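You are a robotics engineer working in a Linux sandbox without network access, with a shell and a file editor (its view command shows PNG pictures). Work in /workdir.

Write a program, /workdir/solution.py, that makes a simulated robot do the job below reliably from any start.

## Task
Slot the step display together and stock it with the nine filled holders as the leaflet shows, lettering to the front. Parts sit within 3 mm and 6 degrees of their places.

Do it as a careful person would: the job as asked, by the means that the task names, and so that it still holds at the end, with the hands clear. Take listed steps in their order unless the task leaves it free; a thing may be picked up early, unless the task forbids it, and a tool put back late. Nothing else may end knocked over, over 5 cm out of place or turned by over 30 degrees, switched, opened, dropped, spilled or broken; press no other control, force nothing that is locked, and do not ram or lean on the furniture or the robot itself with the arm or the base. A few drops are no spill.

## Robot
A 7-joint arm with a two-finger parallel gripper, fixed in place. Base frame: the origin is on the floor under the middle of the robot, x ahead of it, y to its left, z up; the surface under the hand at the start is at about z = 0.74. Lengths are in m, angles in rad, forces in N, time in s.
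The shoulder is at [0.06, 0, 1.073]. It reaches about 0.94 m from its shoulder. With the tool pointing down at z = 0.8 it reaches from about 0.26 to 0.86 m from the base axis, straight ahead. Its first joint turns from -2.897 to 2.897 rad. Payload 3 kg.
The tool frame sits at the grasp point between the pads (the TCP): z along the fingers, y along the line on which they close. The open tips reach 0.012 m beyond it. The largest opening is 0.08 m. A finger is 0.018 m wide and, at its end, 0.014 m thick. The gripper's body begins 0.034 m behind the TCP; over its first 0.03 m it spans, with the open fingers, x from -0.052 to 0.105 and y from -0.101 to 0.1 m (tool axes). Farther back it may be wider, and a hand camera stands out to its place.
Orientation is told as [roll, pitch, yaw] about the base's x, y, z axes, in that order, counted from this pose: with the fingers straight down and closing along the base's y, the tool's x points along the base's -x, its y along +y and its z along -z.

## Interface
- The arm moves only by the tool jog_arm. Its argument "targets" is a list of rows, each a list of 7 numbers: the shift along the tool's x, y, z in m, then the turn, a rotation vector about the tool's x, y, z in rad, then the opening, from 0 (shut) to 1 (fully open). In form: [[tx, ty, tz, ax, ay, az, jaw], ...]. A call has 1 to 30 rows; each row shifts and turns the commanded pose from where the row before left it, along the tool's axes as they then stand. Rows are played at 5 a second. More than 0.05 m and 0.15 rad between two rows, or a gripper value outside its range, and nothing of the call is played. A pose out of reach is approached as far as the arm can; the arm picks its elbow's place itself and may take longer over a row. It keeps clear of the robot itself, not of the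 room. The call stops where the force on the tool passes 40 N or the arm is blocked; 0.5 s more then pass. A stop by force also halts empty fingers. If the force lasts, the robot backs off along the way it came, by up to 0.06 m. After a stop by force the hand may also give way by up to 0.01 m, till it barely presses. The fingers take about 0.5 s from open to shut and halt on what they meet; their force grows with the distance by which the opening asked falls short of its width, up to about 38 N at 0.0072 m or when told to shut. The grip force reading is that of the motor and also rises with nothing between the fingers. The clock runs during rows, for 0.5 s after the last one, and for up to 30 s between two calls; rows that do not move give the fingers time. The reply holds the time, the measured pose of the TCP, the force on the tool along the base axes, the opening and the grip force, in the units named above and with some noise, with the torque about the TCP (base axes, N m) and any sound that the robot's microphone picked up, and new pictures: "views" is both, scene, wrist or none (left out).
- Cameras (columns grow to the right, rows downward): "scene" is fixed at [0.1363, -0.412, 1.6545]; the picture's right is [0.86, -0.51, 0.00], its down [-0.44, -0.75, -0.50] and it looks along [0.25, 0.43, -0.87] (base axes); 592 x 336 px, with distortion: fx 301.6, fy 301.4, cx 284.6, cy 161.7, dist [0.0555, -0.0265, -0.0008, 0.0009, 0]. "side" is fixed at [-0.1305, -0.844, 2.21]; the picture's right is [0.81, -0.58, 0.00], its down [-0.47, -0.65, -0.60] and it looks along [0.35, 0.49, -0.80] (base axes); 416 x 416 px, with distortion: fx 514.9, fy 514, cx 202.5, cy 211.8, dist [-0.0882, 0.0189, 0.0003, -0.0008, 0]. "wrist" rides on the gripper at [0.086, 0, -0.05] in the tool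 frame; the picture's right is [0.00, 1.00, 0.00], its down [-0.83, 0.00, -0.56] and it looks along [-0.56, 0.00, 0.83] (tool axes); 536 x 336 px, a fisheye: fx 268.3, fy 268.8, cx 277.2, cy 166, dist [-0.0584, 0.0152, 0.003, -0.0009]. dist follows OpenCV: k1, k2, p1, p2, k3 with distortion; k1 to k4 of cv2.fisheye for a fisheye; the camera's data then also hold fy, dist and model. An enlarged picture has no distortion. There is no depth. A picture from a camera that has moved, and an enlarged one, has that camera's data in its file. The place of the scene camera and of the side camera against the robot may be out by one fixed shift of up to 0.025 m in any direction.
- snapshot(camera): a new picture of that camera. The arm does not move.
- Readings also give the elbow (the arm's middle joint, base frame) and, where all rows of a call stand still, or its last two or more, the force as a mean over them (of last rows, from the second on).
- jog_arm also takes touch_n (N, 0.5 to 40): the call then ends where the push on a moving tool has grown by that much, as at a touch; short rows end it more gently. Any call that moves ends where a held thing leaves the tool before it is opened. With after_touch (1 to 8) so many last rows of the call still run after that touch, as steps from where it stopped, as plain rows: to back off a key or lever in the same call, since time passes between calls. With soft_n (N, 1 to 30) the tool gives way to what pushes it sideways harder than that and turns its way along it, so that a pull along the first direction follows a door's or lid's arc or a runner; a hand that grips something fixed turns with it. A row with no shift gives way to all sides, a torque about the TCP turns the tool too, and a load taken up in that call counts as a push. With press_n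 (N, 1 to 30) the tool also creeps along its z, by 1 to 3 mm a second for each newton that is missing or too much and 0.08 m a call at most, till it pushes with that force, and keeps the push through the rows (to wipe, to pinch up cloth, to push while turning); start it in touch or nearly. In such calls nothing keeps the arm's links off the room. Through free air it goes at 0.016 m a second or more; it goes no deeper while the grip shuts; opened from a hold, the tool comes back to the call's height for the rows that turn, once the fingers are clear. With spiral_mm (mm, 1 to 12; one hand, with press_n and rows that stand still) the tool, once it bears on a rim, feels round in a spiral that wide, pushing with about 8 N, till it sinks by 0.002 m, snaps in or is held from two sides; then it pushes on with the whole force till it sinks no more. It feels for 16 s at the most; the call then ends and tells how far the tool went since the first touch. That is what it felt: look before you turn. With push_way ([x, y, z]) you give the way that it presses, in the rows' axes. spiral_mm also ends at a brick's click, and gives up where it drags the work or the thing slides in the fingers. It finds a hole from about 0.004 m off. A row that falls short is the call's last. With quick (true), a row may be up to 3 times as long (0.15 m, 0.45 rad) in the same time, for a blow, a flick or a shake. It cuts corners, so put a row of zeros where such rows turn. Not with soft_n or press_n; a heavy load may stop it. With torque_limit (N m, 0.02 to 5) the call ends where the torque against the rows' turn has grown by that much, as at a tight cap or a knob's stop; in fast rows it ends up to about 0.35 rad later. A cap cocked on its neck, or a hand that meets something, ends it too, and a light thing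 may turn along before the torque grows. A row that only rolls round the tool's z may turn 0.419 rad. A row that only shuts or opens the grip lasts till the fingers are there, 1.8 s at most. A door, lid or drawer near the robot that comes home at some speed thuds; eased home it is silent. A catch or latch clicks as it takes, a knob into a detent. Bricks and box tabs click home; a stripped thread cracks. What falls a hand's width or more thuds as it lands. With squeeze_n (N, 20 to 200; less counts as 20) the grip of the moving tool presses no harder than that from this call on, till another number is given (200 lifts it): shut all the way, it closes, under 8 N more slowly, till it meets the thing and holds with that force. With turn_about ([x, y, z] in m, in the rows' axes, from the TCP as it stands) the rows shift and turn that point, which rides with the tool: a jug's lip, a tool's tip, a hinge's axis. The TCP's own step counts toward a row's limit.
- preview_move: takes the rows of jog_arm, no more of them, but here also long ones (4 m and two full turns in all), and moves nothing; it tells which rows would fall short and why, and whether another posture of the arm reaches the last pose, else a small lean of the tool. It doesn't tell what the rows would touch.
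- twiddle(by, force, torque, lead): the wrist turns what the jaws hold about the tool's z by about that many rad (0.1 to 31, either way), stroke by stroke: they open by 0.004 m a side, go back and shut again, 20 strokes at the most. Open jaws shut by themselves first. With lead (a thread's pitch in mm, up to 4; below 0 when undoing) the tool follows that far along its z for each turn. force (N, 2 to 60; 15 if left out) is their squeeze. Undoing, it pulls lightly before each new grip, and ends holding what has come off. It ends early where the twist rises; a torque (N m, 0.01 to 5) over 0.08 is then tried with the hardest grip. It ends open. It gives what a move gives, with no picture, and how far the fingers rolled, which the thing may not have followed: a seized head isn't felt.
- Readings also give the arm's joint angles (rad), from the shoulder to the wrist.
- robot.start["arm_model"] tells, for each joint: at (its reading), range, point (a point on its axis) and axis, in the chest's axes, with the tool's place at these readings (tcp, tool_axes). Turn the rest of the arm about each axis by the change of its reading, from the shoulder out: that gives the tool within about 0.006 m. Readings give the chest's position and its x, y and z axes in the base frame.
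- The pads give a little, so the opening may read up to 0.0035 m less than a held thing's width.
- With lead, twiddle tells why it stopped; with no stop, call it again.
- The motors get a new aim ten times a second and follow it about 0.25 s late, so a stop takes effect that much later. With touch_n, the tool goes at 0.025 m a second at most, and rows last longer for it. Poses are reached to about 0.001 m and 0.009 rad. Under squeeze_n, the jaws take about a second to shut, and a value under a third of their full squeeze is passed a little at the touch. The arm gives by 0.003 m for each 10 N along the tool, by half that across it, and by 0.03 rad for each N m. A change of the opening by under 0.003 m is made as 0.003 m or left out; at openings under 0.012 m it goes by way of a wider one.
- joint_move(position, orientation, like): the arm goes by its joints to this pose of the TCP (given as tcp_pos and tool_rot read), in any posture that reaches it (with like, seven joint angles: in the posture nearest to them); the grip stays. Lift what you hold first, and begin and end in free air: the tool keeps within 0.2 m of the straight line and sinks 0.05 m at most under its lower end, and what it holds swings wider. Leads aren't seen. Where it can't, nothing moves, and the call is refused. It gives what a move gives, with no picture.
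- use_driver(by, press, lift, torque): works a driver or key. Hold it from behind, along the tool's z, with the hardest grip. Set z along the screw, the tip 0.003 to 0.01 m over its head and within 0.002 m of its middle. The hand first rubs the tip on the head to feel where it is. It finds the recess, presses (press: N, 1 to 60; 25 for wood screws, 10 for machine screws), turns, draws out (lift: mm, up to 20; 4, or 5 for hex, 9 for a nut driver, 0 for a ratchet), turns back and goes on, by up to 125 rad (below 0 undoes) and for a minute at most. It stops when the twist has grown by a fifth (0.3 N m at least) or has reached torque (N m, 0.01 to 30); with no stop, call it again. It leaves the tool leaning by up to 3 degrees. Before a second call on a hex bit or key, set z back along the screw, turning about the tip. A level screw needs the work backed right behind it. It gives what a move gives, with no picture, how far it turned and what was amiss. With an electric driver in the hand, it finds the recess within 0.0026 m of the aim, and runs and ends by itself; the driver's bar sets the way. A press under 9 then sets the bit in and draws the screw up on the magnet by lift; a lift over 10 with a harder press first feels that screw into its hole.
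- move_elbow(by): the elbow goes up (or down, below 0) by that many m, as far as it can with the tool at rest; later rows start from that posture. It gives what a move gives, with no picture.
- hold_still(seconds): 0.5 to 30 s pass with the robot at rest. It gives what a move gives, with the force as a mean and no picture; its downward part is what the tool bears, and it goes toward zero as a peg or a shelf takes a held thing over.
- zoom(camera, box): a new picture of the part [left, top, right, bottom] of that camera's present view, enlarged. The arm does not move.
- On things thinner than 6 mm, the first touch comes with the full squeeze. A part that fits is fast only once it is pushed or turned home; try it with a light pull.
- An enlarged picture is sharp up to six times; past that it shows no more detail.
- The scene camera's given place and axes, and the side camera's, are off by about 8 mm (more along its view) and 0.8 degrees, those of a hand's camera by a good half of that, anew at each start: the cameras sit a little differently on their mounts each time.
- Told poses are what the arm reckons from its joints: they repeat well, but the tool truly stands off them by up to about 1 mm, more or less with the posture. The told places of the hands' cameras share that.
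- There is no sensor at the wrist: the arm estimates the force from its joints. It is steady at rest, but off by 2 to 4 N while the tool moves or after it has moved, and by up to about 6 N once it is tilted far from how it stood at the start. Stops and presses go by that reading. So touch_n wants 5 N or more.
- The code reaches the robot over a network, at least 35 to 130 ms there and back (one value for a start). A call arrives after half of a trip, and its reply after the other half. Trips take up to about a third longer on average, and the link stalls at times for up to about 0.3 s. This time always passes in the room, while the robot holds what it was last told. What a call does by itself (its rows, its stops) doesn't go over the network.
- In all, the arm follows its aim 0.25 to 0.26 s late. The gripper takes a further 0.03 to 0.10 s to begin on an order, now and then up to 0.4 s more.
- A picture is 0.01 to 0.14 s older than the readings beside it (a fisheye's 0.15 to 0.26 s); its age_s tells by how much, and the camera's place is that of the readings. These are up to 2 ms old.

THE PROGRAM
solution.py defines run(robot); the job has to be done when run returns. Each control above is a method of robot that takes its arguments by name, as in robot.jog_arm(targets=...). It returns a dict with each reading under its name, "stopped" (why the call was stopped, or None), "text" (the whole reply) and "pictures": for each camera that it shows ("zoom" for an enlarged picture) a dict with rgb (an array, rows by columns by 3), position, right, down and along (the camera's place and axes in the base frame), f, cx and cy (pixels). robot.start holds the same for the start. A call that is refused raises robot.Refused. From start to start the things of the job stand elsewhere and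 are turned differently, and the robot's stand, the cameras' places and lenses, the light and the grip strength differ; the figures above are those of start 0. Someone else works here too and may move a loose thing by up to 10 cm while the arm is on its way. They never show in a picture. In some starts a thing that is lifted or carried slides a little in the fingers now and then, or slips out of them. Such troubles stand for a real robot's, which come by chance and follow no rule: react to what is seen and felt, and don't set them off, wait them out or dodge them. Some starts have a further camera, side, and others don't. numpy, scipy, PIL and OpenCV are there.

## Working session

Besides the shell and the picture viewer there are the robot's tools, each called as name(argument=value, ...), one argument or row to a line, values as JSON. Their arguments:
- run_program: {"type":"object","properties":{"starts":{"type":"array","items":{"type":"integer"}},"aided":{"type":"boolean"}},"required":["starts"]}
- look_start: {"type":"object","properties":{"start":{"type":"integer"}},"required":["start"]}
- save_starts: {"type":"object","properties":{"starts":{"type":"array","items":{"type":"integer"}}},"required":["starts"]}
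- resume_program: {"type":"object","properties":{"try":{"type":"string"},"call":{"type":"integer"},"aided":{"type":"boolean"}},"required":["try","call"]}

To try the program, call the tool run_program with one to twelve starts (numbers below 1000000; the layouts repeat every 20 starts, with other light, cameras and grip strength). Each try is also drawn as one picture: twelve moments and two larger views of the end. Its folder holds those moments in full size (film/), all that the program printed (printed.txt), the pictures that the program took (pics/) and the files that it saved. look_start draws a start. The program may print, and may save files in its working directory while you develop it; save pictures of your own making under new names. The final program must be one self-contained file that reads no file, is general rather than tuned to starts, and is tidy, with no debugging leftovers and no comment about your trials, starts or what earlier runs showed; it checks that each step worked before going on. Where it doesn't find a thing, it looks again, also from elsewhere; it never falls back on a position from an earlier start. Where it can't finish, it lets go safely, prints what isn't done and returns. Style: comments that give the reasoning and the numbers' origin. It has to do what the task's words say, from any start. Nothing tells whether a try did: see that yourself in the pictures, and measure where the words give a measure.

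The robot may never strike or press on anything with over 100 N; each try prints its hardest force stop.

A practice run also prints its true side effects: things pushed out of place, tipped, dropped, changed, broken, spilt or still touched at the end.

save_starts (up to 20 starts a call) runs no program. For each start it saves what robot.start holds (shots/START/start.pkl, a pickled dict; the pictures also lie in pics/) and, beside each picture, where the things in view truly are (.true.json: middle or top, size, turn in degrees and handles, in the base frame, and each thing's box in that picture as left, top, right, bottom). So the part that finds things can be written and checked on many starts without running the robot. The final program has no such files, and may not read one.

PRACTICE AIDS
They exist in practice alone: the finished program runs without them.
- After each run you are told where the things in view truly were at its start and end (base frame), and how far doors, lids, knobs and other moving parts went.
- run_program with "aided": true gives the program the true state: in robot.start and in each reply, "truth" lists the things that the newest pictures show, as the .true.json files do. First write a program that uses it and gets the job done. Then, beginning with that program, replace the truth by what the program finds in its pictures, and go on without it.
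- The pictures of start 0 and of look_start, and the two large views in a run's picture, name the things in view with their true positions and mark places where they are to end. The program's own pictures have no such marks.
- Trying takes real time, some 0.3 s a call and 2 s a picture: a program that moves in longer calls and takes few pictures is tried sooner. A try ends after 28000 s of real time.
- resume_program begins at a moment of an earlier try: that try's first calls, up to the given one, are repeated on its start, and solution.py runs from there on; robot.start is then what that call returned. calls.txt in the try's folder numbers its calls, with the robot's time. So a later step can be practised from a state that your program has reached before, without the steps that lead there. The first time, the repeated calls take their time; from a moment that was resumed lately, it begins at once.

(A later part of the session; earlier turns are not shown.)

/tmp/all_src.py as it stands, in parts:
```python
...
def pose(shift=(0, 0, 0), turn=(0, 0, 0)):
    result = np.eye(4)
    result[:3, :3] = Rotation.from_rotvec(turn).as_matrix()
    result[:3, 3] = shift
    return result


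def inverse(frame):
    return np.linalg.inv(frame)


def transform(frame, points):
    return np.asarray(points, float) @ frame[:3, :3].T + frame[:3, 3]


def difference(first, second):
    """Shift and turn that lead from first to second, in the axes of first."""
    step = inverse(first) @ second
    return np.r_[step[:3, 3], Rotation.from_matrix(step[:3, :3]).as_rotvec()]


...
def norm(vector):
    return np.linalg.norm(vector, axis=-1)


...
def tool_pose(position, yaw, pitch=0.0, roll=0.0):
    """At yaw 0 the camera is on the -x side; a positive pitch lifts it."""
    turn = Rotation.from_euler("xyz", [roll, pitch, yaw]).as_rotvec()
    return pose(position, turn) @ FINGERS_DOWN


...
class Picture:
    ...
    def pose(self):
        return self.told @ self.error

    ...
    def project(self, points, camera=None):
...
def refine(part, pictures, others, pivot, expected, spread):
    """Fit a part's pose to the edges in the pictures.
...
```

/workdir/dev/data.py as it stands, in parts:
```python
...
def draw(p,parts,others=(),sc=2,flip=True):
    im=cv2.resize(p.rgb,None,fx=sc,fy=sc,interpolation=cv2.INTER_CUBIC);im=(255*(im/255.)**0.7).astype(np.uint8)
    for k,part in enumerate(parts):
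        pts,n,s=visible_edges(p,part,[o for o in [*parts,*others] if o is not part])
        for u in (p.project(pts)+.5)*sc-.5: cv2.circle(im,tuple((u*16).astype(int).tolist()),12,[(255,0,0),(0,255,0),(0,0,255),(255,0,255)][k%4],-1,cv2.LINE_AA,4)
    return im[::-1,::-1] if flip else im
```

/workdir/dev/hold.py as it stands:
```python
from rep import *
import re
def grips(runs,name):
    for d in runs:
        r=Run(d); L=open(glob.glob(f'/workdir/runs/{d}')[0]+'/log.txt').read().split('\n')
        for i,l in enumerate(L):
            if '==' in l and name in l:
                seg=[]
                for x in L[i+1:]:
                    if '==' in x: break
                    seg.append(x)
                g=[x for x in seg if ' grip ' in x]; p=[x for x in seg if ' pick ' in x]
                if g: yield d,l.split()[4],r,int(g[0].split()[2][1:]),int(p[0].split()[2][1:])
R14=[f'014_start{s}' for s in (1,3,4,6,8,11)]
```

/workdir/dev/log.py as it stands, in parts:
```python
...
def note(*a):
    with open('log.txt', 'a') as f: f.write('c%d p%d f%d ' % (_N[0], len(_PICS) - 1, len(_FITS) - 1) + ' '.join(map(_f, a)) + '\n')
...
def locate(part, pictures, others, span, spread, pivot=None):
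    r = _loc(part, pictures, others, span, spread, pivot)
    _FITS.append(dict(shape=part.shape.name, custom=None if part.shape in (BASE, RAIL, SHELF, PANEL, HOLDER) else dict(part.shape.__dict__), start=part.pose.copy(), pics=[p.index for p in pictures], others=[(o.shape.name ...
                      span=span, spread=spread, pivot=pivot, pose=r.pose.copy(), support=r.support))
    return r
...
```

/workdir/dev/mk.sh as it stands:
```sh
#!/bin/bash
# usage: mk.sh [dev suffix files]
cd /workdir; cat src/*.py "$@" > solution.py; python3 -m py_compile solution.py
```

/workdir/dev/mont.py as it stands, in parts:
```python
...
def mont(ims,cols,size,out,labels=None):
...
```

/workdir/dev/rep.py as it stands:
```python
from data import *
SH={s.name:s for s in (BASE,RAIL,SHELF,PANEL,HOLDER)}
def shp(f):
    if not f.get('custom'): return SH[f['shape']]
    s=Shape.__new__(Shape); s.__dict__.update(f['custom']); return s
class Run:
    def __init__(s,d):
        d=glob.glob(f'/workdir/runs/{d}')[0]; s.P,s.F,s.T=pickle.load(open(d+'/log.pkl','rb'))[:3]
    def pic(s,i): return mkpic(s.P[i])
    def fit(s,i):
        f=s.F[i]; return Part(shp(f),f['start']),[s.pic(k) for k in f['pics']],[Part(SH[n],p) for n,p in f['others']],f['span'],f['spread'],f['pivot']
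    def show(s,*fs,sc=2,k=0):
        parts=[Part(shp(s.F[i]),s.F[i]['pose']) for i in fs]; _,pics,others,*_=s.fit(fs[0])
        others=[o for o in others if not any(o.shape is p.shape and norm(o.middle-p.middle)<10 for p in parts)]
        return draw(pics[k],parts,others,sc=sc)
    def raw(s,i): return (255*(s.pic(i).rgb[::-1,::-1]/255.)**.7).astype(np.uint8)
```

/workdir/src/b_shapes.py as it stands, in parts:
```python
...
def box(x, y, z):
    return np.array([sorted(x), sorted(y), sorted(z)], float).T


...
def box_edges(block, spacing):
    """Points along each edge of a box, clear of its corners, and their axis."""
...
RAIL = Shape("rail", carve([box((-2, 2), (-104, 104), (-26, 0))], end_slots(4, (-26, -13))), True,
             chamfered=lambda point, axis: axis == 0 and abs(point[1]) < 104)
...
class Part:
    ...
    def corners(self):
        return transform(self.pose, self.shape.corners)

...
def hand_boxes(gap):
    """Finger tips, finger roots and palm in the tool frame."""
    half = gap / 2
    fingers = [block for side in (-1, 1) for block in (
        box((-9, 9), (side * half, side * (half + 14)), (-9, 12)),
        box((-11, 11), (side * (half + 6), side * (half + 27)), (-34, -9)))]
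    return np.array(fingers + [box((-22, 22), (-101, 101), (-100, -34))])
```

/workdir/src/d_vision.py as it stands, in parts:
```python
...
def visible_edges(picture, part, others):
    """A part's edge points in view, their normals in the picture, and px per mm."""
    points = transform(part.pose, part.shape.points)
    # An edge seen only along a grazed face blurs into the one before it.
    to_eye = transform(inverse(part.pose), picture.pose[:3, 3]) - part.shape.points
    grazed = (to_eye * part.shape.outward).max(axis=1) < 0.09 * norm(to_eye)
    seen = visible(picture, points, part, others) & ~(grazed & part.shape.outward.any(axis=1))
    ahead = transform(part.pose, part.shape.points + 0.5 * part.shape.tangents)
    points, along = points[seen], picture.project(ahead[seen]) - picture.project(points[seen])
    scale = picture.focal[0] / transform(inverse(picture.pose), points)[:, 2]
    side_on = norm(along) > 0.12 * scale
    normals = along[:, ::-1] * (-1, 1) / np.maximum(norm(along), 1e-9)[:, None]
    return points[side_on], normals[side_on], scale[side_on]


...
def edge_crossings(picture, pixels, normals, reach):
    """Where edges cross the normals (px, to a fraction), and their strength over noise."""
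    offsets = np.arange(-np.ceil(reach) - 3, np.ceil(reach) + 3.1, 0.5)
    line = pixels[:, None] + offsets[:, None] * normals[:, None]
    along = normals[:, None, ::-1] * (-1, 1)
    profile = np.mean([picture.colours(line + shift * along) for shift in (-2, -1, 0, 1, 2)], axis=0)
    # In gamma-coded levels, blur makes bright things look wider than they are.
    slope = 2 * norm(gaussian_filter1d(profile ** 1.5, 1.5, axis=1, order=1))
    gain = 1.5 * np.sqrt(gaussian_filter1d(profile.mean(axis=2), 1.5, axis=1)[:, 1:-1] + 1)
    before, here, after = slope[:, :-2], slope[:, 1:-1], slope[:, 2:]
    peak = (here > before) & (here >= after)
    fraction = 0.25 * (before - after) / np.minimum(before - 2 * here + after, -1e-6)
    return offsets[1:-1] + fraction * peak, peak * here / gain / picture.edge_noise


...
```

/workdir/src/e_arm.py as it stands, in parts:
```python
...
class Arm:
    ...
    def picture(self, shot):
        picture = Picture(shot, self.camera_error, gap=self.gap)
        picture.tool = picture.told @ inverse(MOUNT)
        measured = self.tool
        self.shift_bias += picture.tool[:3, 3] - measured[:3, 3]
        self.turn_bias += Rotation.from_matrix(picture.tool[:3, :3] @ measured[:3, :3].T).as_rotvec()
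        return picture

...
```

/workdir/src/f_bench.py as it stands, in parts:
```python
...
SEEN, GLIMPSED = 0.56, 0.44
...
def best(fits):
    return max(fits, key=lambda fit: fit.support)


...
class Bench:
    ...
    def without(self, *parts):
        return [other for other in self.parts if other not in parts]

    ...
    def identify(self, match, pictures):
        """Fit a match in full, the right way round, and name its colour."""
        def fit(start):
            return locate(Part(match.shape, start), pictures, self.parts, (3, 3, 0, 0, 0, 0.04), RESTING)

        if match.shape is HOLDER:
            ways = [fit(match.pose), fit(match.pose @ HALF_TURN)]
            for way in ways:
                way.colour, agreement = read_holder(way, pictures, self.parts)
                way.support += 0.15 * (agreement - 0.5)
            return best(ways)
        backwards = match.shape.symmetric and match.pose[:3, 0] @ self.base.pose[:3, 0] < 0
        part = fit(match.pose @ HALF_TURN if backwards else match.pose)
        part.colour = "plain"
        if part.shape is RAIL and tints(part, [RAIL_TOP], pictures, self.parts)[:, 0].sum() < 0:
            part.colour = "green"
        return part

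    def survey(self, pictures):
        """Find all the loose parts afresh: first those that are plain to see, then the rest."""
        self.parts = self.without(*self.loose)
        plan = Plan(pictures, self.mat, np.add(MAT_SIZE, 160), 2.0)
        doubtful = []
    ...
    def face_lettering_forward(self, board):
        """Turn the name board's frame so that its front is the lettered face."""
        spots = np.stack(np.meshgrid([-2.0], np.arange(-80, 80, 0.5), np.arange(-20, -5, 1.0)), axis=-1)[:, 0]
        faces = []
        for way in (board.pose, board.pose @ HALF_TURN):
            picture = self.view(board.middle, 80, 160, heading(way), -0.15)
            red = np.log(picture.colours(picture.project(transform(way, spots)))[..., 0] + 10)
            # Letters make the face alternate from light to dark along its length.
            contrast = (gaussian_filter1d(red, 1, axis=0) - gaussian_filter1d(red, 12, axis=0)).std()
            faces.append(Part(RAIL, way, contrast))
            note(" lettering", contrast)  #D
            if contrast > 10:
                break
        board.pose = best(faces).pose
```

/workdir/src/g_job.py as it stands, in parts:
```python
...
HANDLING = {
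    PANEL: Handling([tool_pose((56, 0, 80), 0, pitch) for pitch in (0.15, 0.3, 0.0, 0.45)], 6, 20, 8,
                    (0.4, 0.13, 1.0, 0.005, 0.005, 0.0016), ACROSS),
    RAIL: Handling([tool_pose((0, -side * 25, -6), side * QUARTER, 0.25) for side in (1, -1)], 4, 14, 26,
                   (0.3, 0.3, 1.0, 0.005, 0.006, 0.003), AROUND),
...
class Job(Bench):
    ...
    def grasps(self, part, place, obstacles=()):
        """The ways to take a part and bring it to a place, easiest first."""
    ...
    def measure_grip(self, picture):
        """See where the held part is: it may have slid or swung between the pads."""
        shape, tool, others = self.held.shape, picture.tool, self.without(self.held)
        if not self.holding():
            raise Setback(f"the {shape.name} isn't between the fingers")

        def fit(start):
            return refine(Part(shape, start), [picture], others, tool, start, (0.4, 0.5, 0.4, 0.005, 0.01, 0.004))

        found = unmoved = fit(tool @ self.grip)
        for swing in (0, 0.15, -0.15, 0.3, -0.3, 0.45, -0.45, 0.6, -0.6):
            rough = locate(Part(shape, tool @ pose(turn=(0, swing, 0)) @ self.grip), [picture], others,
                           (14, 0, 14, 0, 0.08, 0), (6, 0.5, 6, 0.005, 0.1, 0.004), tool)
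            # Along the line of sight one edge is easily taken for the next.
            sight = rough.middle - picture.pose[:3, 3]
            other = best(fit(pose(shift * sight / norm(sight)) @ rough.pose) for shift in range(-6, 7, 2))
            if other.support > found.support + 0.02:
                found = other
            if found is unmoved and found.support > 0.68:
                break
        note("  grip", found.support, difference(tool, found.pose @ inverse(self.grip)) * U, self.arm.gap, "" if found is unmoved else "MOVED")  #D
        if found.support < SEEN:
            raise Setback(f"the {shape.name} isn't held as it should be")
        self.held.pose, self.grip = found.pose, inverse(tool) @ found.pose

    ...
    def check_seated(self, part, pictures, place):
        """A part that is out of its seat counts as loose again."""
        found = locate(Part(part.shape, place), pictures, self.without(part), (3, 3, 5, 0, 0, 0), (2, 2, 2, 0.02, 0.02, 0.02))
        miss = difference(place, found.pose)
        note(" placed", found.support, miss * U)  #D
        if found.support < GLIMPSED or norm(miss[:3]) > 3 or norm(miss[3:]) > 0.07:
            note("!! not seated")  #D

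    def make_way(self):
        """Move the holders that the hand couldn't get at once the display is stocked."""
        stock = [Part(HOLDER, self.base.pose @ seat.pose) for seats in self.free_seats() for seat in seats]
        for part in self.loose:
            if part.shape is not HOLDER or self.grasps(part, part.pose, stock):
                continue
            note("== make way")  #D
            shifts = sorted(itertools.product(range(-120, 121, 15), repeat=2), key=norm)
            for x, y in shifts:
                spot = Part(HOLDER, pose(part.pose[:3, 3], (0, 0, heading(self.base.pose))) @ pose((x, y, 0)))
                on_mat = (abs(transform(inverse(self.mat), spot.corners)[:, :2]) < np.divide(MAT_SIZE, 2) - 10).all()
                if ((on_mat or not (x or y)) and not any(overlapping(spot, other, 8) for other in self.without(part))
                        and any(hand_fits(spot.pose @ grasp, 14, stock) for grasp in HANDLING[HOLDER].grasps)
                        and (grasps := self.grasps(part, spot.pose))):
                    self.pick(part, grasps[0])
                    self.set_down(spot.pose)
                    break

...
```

```bash
cd /workdir; grep "!!\|MOVED\|lettering\|make way\|Error" runs/016_start*/log.txt | sed 's/runs.016_start//; s/.log.txt//' | cut -c1-170 | head -50
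```

```text
103:c52 p15 f112   grip 0.82 [1.18 0.08 -1.52 -2.35 0.49 0.43] 5.60 MOVED
103:c114 p26 f126  lettering 0.19
103:c118 p27 f126  lettering 0.04
103:c118 p27 f126 !! SETBACK no part for the front rail is in sight and in reach
103:c141 p35 f187  lettering 0.19
103:c145 p36 f187  lettering 0.05
103:c155 p38 f197   grip 0.84 [0.83 -0.12 -1.86 -2.12 -65.07 4.24] 3.50 MOVED
103:c168 p41 f210   grip 0.80 [-0.21 -0.06 1.66 -0.81 -32.45 1.38] 3.50 MOVED
103:c193 p46 f224   grip 0.86 [0.01 -0.03 0.74 -1.86 3.86 4.45] 3.50 MOVED
103:c211 p49 f229 !! SETBACK no part for the back rail is in sight and in reach
103:c581 p136 f402 !! not seated
116:c113 p26 f69  lettering 0.19
116:c117 p27 f69  lettering 0.03
116:c117 p27 f69 !! SETBACK no part for the front rail is in sight and in reach
116:c140 p35 f94  lettering 0.19
116:c144 p36 f94  lettering 0.03
116:c144 p36 f94 !! SETBACK no part for the front rail is in sight and in reach
116:c174 p46 f119  lettering 0.19
116:c178 p47 f119  lettering 0.04
116:c178 p47 f119 !! SETBACK no part for the front rail is in sight and in reach
1205:c91 p22 f74   grip 0.71 [-7.08 -0.23 12.65 -0.72 -90.96 -0.48] 5.20 MOVED
1205:c95 p23 f84   grip 0.83 [-4.87 0.23 5.35 2.22 92.73 -1.69] 5.20 MOVED
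1205:c107 p26 f87  lettering 0.18
1205:c111 p27 f87  lettering 0.06
1205:c111 p27 f87 !! SETBACK no part for the front rail is in sight and in reach
1205:c134 p35 f114  lettering 0.18
1205:c138 p36 f114  lettering 0.06
1205:c138 p36 f114 !! SETBACK no part for the front rail is in sight and in reach
1205:c168 p46 f145  lettering 0.18
1205:c172 p47 f145  lettering 0.06
1205:c172 p47 f145 !! SETBACK no part for the front rail is in sight and in reach
52307:c52 p15 f99   grip 0.81 [1.36 0.52 -0.68 4.64 -1.47 1.10] 5.70 MOVED
52307:c109 p26 f113  lettering 0.18
52307:c113 p27 f113  lettering 0.07
52307:c113 p27 f113 !! SETBACK no part for the front rail is in sight and in reach
52307:c136 p35 f156  lettering 0.18
52307:c140 p36 f156  lettering 0.06
52307:c140 p36 f156 !! SETBACK no part for the front rail is in sight and in reach
52307:c170 p46 f217  lettering 0.19
52307:c174 p47 f217  lettering 0.06
52307:c174 p47 f217 !! SETBACK no part for the front rail is in sight and in reach
```

```bash
cd /workdir && dev/lg 016_start1205 "left side" 16 110; dev/lg 016_start103 "== front rail" 30 110; grep placed runs/016_start103/log.txt | tail -9 | cut -d' ' -f6- ; cat > /tmp/t3.py <<'E'
from rep import *
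r=Run('016_start1205'); q=Run('016_start103')
mont([r.raw(21),r.raw(22),r.raw(23),q.raw(38),q.raw(41),q.raw(136)],3,520,'/tmp/m.png')
E
dev/py /tmp/t3.py
```

```text
c76 p19 f63 == left side panel 126.90
c81 p20 f64  pick 0.80 [-0.18 -0.50 0.18 -1.40 1.87 1.06]
c83 p20 f64  down [0.07 0.22 0.32 2.98 -1.36 -0.45] [-0.60 0.30 -0.70]
c84 p20 f64  shut 5.60 28.00 [-0.40 0.50 -0.40]
c86 p21 f65   grip 0.80 [-0.21 -0.59 -0.28 -2.97 3.01 0.50] 5.60 
c91 p22 f74   grip 0.71 [-7.08 -0.23 12.65 -0.72 -90.96 -0.48] 5.20 MOVED
c91 p22 f75   display 8 0.75 [0.03 -0.14 0.25 -0.45 -0.42 1.08]
c95 p23 f84   grip 0.83 [-4.87 0.23 5.35 2.22 92.73 -1.69] 5.20 MOVED
c95 p23 f85   seat 0.80 [0.13 -0.07 0.10 0.26 -0.20 0.48]
c98 p23 f85  sink [0 0] [0.08 -0.09 0.29 3.52 0.01 -0.99] [0.00 1.60 1.80]
c100 p24 f86   grip 0.83 [0.01 -0.02 0.02 1.29 0.07 -0.56] 5.20 
c100 p24 f86   proud 0.45 0.59
c104 p25 f87  placed 0.84 [-0.13 -0.28 0.56 0.90 2.43 0.60]
c107 p26 f87  lettering 0.18
c111 p27 f87  lettering 0.06
c111 p27 f87 !! SETBACK no part for the front rail is in sight and in reach
c145 p36 f187 == front rail 277.20
c149 p37 f188  pick 0.87 [1.01 -1.61 -0.02 0.49 0.18 -0.49]
c152 p37 f188  down [0.08 0.16 0.75 -1.16 -3.40 -4.90] [2.30 -0.80 1.30]
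c153 p37 f188  shut 3.50 43.20 [0.90 -1.50 1.20]
c155 p38 f197   grip 0.84 [0.83 -0.12 -1.86 -2.12 -65.07 4.24] 3.50 MOVED
c159 p39 f198   grip 0.78 [0.02 0.05 0.01 -1.27 -0.42 2.53] 3.50 
c159 p39 f199   display 8 0.81 [0.77 -0.88 0.55 2.34 0.50 2.54]
c162 p40 f200   grip 0.80 [-0.03 -0.05 0.00 -1.00 -0.56 1.85] 3.50 
c162 p40 f201   seat 0.71 [0.95 -0.96 0.22 2.64 -0.56 0.72]
c164 p40 f201  sink [0 0] [0.41 -0.91 13.51 9.65 2.47 1.36] [0.50 -1.60 0.10]
c168 p41 f210   grip 0.80 [-0.21 -0.06 1.66 -0.81 -32.45 1.38] 3.50 MOVED
c168 p41 f211   seat 0.68 [0.91 -1.09 0.28 1.66 0.12 1.99]
c174 p41 f211  sink [0 0] [-0.18 -0.00 0.56 7.73 -3.38 2.72] [1.60 -1.70 3.60]
c176 p42 f212   grip 0.79 [-0.13 0.01 0.00 0.23 -2.02 -0.39] 3.50 
c176 p42 f212   proud -0.95 1.01
c180 p43 f213  placed 0.88 [0.06 0.63 -0.13 6.23 0.08 2.95]
c180 p43 f213 == middle rail 328.90
c184 p44 f214  pick 0.90 [0.97 -0.75 -0.02 0.26 0.01 0.25]
c186 p44 f214  down [-0.01 0.21 -0.80 3.20 5.56 -3.16] [1.90 -1.70 -0.10]
c187 p44 f214  shut 3.60 42.80 [0.40 -1.40 0.50]
c189 p45 f215   grip 0.87 [-0.02 -0.32 0.03 -0.77 -1.17 1.40] 3.60 
c193 p46 f224   grip 0.86 [0.01 -0.03 0.74 -1.86 3.86 4.45] 3.50 MOVED
c193 p46 f225   display 8 0.86 [0.92 -0.34 0.47 2.13 1.63 1.88]
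c196 p47 f226   grip 0.84 [-0.02 -0.01 -0.02 -0.15 -0.05 0.37] 3.50 
c196 p47 f227   seat 0.89 [0.83 -0.44 0.39 2.32 0.20 1.05]
c204 p47 f227  sink [0 0] [0.23 -0.30 0.01 -0.79 2.39 1.28] [1.10 -1.20 1.00]
c206 p48 f228   grip 0.86 [0.01 0.02 -0.02 0.04 -0.18 -0.08] 3.50 
c206 p48 f228   proud -0.25 -0.09
c211 p49 f229  placed 0.91 [0.15 -0.00 -0.13 2.70 0.21 2.18]
c211 p49 f229 !! SETBACK no part for the back rail is in sight and in reach
0.67 [-0.27 0.89 -0.77 2.53 6.75 -4.74]
0.65 [1.15 1.86 -0.70 12.66 -10.24 -3.98]
0.62 [-2.30 1.35 -0.42 5.80 34.69 4.01]
0.71 [-0.30 0.12 -0.44 -1.75 4.38 -8.50]
0.69 [0.42 0.04 -0.79 -2.47 -2.62 -8.87]
0.67 [-0.01 0.01 -0.65 1.05 7.71 -3.14]
0.66 [0.23 1.06 -0.45 4.98 7.50 -2.53]
0.66 [0.44 0.41 -0.65 -2.19 1.64 -4.47]
0.59 [-0.43 -2.66 5.57 -16.60 11.63 -0.48]
```

View /tmp/m.png

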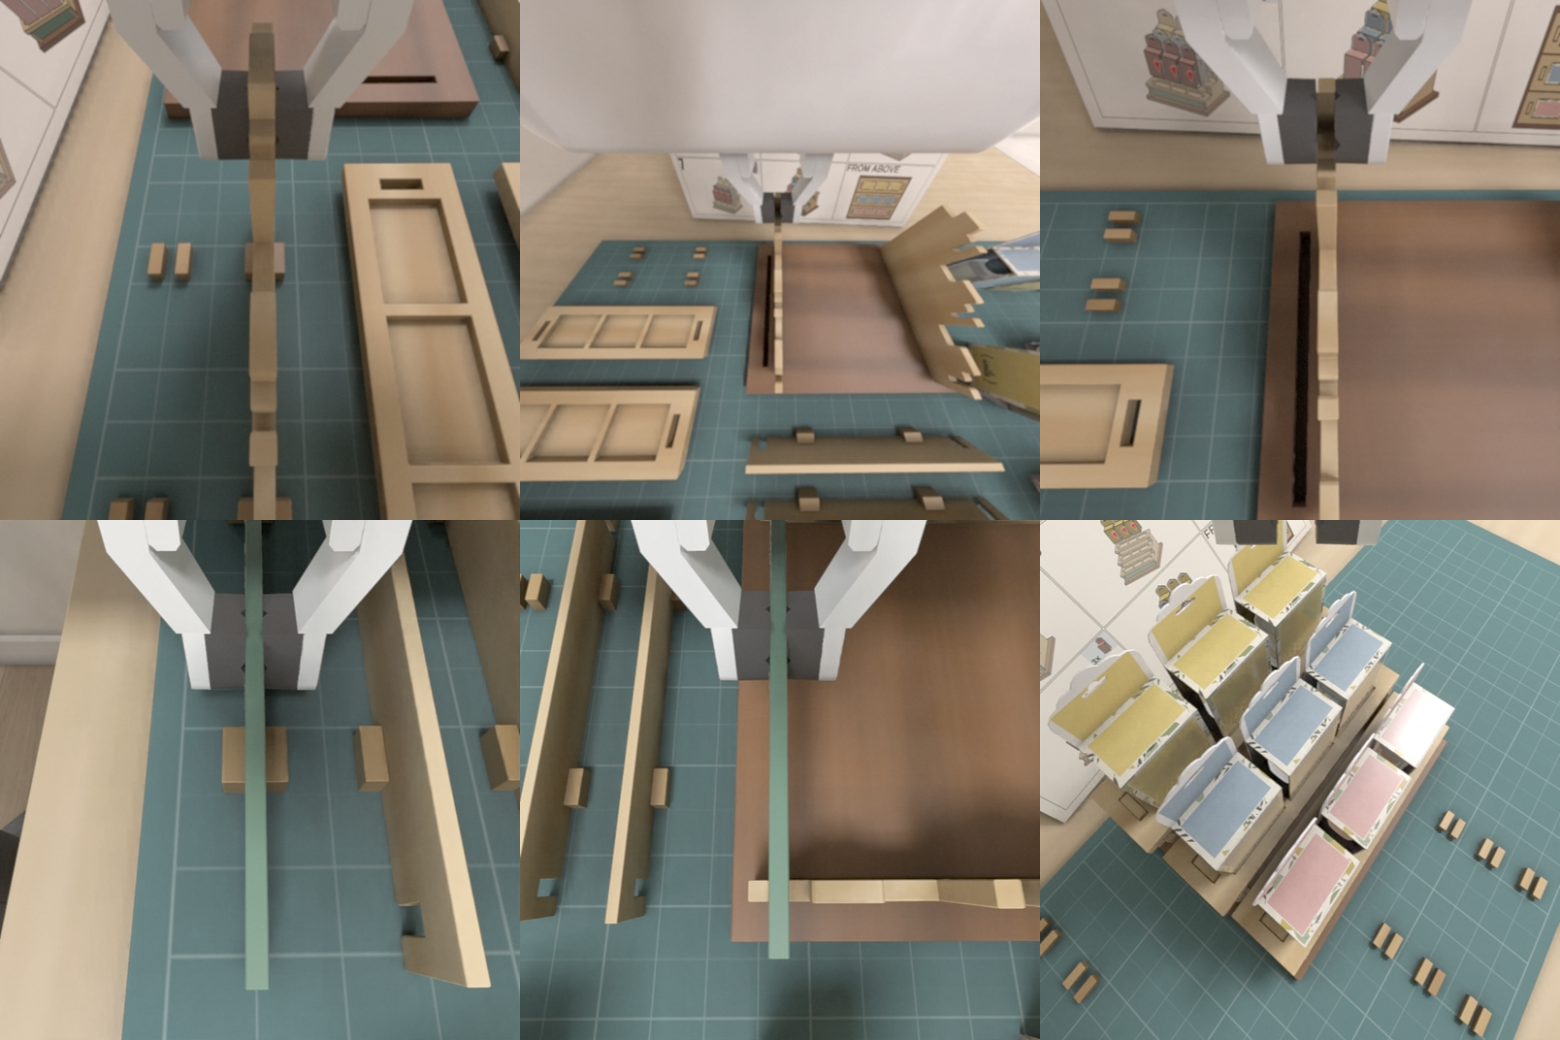

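```bash
cd /workdir && python3 - <<'E'
p='src/b_shapes.py'; s=open(p).read()
s=s.replace('''        box((-11, 11), (side * (half + 6), side * (half + 27)), (-34, -9)))]''','''        box((-10, 10), (side * (half + 6), side * (half + 21)), (-20, -6)),
        box((-11, 11), (side * (half + 10), side * (half + 28)), (-34, -20)))]''')
open(p,'w').write(s)
E
cat > /tmp/t5.py <<'E'
from hold import *
r=Run('016_start103'); p=r.pic(38); im=cv2.resize(p.rgb,None,fx=2,fy=2)
for u in p.project(transform(p.tool,np.vstack([q for b in hand_boxes(p.gap)[:6] for q,_ in box_edges(b,1)])))*2: cv2.circle(im,tuple(u.astype(int).tolist()),1,(255,0,0),-1)
cv2.imwrite('/tmp/m.png',im[::-1,::-1,::-1][:420,150:900])
R=[f'014_start{s}' for s in (1,2,3,4,6,7,8,11,16)]
for d,c,r,i,ip in list(grips(R,'front rail'))+list(grips(R[:4],'middle rail'))+list(grips(R[:4],'left side')):
    part,pics,others,span,spread,pivot=r.fit(i); p=pics[0]
    end=part.corners[np.argsort(norm(part.corners-p.pose[:3,3]))[:2]].mean(0) if part.shape is RAIL else part.middle
    ray=end-p.pose[:3,3]; ray/=norm(ray); o=[]
    for t in (-12,-9,-6,-3,0,3,6,9,12):
        st=pose(t*ray)@part.pose
        f=refine(Part(part.shape,st),pics,others,pivot,st,(.3,.5,.3,.005,.004,.004))
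        o.append('%.2f'%(f.support))
    print(d[9:],c[0],*o)
E
dev/py /tmp/t5.py
```

```text
1 f 0.37 0.39 0.58 0.75 0.80 0.71 0.54 0.38 0.39
2 f 0.67 0.73 0.71 0.67 0.73 0.68 0.59 0.53 0.50
3 f 0.53 0.59 0.68 0.76 0.80 0.76 0.67 0.57 0.47
4 f 0.50 0.50 0.66 0.77 0.82 0.83 0.75 0.62 0.54
6 f 0.42 0.46 0.62 0.77 0.80 0.76 0.63 0.52 0.49
7 f 0.73 0.64 0.63 0.73 0.77 0.71 0.62 0.48 0.39
8 f 0.40 0.50 0.68 0.80 0.81 0.70 0.54 0.51 0.52
11 f 0.44 0.47 0.60 0.74 0.81 0.81 0.72 0.58 0.45
16 f 0.38 0.43 0.55 0.70 0.80 0.79 0.70 0.54 0.47
1 m 0.26 0.40 0.60 0.79 0.82 0.70 0.51 0.41 0.39
2 m 0.61 0.68 0.71 0.72 0.76 0.71 0.62 0.47 0.44
3 m 0.36 0.48 0.62 0.75 0.82 0.79 0.71 0.59 0.48
4 m 0.38 0.43 0.60 0.75 0.84 0.84 0.75 0.62 0.52
1 l 0.33 0.38 0.52 0.67 0.85 0.72 0.55 0.47 0.40
2 l 0.51 0.56 0.62 0.71 0.84 0.73 0.63 0.60 0.54
3 l 0.47 0.52 0.55 0.71 0.87 0.72 0.61 0.58 0.49
4 l 0.39 0.48 0.56 0.70 0.90 0.76 0.65 0.62 0.48
```

View /tmp/m.png

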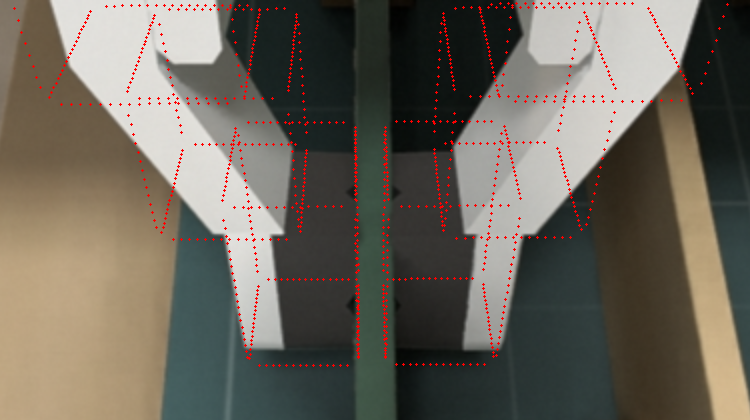

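```bash
cd /workdir && python3 - <<'E'
p='src/d_vision.py'; s=open(p).read()
s=s.replace('''    return offsets[1:-1] + fraction * peak, peak * here / gain / picture.edge_noise
''','''    # Sharpening leaves a faint echo beside each strong edge.
    own = np.maximum(here - 0.2 * maximum_filter(here, (1, 19)), 0) / 0.8
    return offsets[1:-1] + fraction * peak, peak * own / gain / picture.edge_noise
''')
open(p,'w').write(s)
E
sed -i '2,4d' /tmp/t5.py; sed -i 's/for s in (1,2,3,4,6,7,8,11,16)/for s in (2,7,4)/; s/+list(grips(R\[:4\],.left side.))/+list(grips(R[:4],"left side"))+list(grips(R[2:],"holder"))[2:]/' /tmp/t5.py; dev/py /tmp/t5.py
```

```text
2 f 0.66 0.72 0.70 0.67 0.72 0.66 0.56 0.47 0.40
7 f 0.72 0.64 0.63 0.72 0.75 0.69 0.60 0.46 0.37
4 f 0.45 0.48 0.66 0.76 0.82 0.83 0.75 0.62 0.53
2 m 0.58 0.67 0.71 0.72 0.74 0.67 0.52 0.39 0.34
7 m 0.67 0.62 0.58 0.73 0.81 0.80 0.70 0.56 0.42
4 m 0.42 0.42 0.60 0.75 0.84 0.84 0.75 0.61 0.51
2 l 0.49 0.54 0.60 0.69 0.83 0.70 0.60 0.56 0.50
7 l 0.41 0.44 0.51 0.64 0.79 0.64 0.53 0.44 0.38
4 l 0.36 0.44 0.52 0.67 0.88 0.73 0.63 0.57 0.44
4 y 0.48 0.56 0.74 0.68 0.89 0.70 0.66 0.49 0.49
4 b 0.55 0.52 0.71 0.68 0.87 0.75 0.69 0.59 0.59
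```

```bash
cd /workdir && cat > /tmp/t6.py <<'E'
from hold import *
ims=[]
for d,c,r,i,ip in list(grips(['014_start2','014_start7'],'front rail')):
    part,pics,others,span,spread,pivot=r.fit(i); p=pics[0]
    end=part.corners[np.argsort(norm(part.corners-p.pose[:3,3]))[:2]].mean(0); ray=end-p.pose[:3,3]; ray/=norm(ray)
    print(transform(inverse(part.pose),p.pose[:3,3]))
    for t in (0,-10):
        st=pose(t*ray)@part.pose; f=refine(Part(part.shape,st),pics,others,pivot,st,(.3,.5,.3,.005,.004,.004))
        im=draw(p,[f],others,sc=5,flip=False); u=(p.project(end)*5).astype(int); ims.append(im[max(u[1]-40,0):u[1]+600,u[0]-110:u[0]+110][::-1,::-1])
mont(ims,4,220,'/tmp/m.png')
E
dev/py /tmp/t6.py
```

```text
[ -4.34 -98.52  70.82]
[ -5.09 -92.45  67.8 ]
```

View /tmp/m.png

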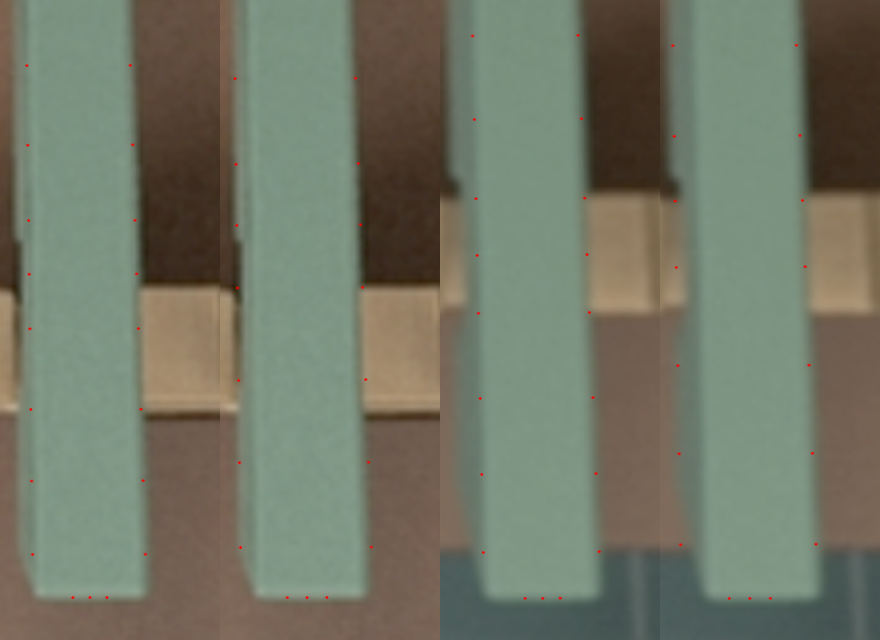

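```bash
cd /workdir && python3 - <<'E'
p='src/d_vision.py'; s=open(p).read()
s=s.replace('''    # Sharpening leaves a faint echo beside each strong edge.
    own = np.maximum(here - 0.2 * maximum_filter(here, (1, 19)), 0) / 0.8
    return offsets[1:-1] + fraction * peak, peak * own / gain / picture.edge_noise
''','''    return offsets[1:-1] + fraction * peak, peak * here / gain / picture.edge_noise
''')
s=s.replace("< 0.09 * norm(to_eye)","< 0.07 * norm(to_eye) ** 2 / picture.focal[0]")
open(p,'w').write(s)
E
dev/py /tmp/t5.py
```

```text
2 f 0.65 0.72 0.70 0.68 0.75 0.71 0.63 0.53 0.42
7 f 0.58 0.55 0.69 0.79 0.81 0.76 0.66 0.58 0.51
4 f 0.50 0.50 0.66 0.77 0.82 0.83 0.75 0.62 0.54
2 m 0.61 0.68 0.71 0.72 0.76 0.72 0.63 0.49 0.46
7 m 0.36 0.48 0.65 0.79 0.86 0.85 0.76 0.64 0.56
4 m 0.38 0.43 0.60 0.75 0.84 0.84 0.75 0.62 0.52
2 l 0.51 0.56 0.62 0.71 0.84 0.73 0.63 0.60 0.54
7 l 0.43 0.45 0.52 0.64 0.78 0.65 0.55 0.47 0.40
4 l 0.39 0.48 0.56 0.70 0.90 0.76 0.65 0.62 0.48
4 y 0.58 0.66 0.74 0.61 0.91 0.74 0.70 0.65 0.64
4 b 0.60 0.64 0.77 0.70 0.88 0.84 0.74 0.66 0.62
```

```bash
cd /workdir && python3 - <<'E'
p='src/g_job.py'; s=open(p).read()
i=s.index("        def fit(start):\n            return refine"); j=s.index('        note("  grip"')
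s=s[:i]+'''        def fit(start):
            part = refine(Part(shape, start), [picture], others, tool, start, (0.5, 0.5, 0.5, 0.005, 0.006, 0.004))
            # A slide needs better proof than none; a swing or a slide upwards still better.
            change = difference(tool, part.pose @ inverse(self.grip))
            part.support -= (min(0.015 * norm(change[[0, 2]]), 0.03) + min(2 * abs(change[4]), 0.04)
                             + 0.006 * max(-change[2], 0))
            return part

        found = unmoved = fit(tool @ self.grip)
        searches = [(0, (30, 0, 30, 0, 0, 0))]
        searches += [(swing, (12, 0, 12, 0, 0.08, 0)) for swing in sorted(np.linspace(-0.6, 0.6, 9), key=abs)]
        for swing, span in searches:
            if swing and found is unmoved and found.support > 0.65:
                break
            rough = locate(Part(shape, tool @ pose(turn=(0, swing, 0)) @ self.grip), [picture], others,
                           span, (20, 0.5, 20, 0.005, 0.005 + span[4], 0.004), tool)
            # Along the line of sight one edge is easily taken for the next.
            sight = rough.middle - picture.pose[:3, 3]
            found = best([found, *(fit(pose(shift * sight / norm(sight)) @ rough.pose) for shift in range(-6, 7, 2))])
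'''+s[j:]
s=s.replace("tool_pose((56, 0, 80), 0, pitch)","tool_pose((56, 0, 72), 0, pitch)").replace("(0, -side * 25, -6)","(0, -side * 25, -9)")
i=s.index("        found = locate(Part(part.shape, place), pictures"); j=s.index("    def make_way")
s=s[:i]+'''        others = self.without(part)
        home = refine(Part(part.shape, place), pictures, others, place, place, (0.7, 0.7, 0.4, 0.004, 0.004, 0.01))
        found = locate(home, pictures, others, (4, 4, 8, 0, 0, 0), (3, 3, 3, 0.05, 0.05, 0.05))
        astray = norm(found.corners - home.corners).max() > 3 and found.support > home.support + 0.1
        note(" placed", home.support, found.support, difference(place, home.pose) * U, norm(found.corners - home.corners).max())  #D
        if astray or home.support < GLIMPSED:
            note("!! not seated")  #D

'''+s[j:]
open(p,'w').write(s)
E
sed -i 's/if contrast > 10:/if contrast > 0.13:     # about 0.18 with letters, 0.05 without/' src/f_bench.py; dev/mk.sh dev/log.py; cat > /tmp/t7.py <<'E'
from rep import *
import time
r=Run('016_start1205'); part,pics,others,*_=r.fit(66); p=pics[0]
class A: gap=5
j=Job.__new__(Job); j.arm=A; j.held=part; j.parts=others; j.grip=inverse(p.tool)@part.pose; t=time.time(); j.measure_grip(p); print(time.time()-t)
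j.parts=[Part(SH[n],q) for n,q,c,s in r.P[27]['parts']]; j.base=j.parts[0]; t=time.time()
print([(q.shape.name[0],len(j.grasps(q,q.pose))) for q in j.parts[1:]],time.time()-t)
E
dev/py /tmp/t7.py
```

```text
  grip 0.72 [-10.45  -0.19  18.62  -0.21   2.91  -0.73] 5 MOVED
3.7152621746063232
[('s', 1), ('s', 1), ('s', 1), ('r', 2), ('r', 2), ('r', 2), ('h', 2), ('h', 2), ('h', 2), ('h', 2), ('h', 2), ('h', 2), ('h', 2), ('h', 2), ('h', 1), ('s', 3), ('s', 3)] 0.3651905059814453
```

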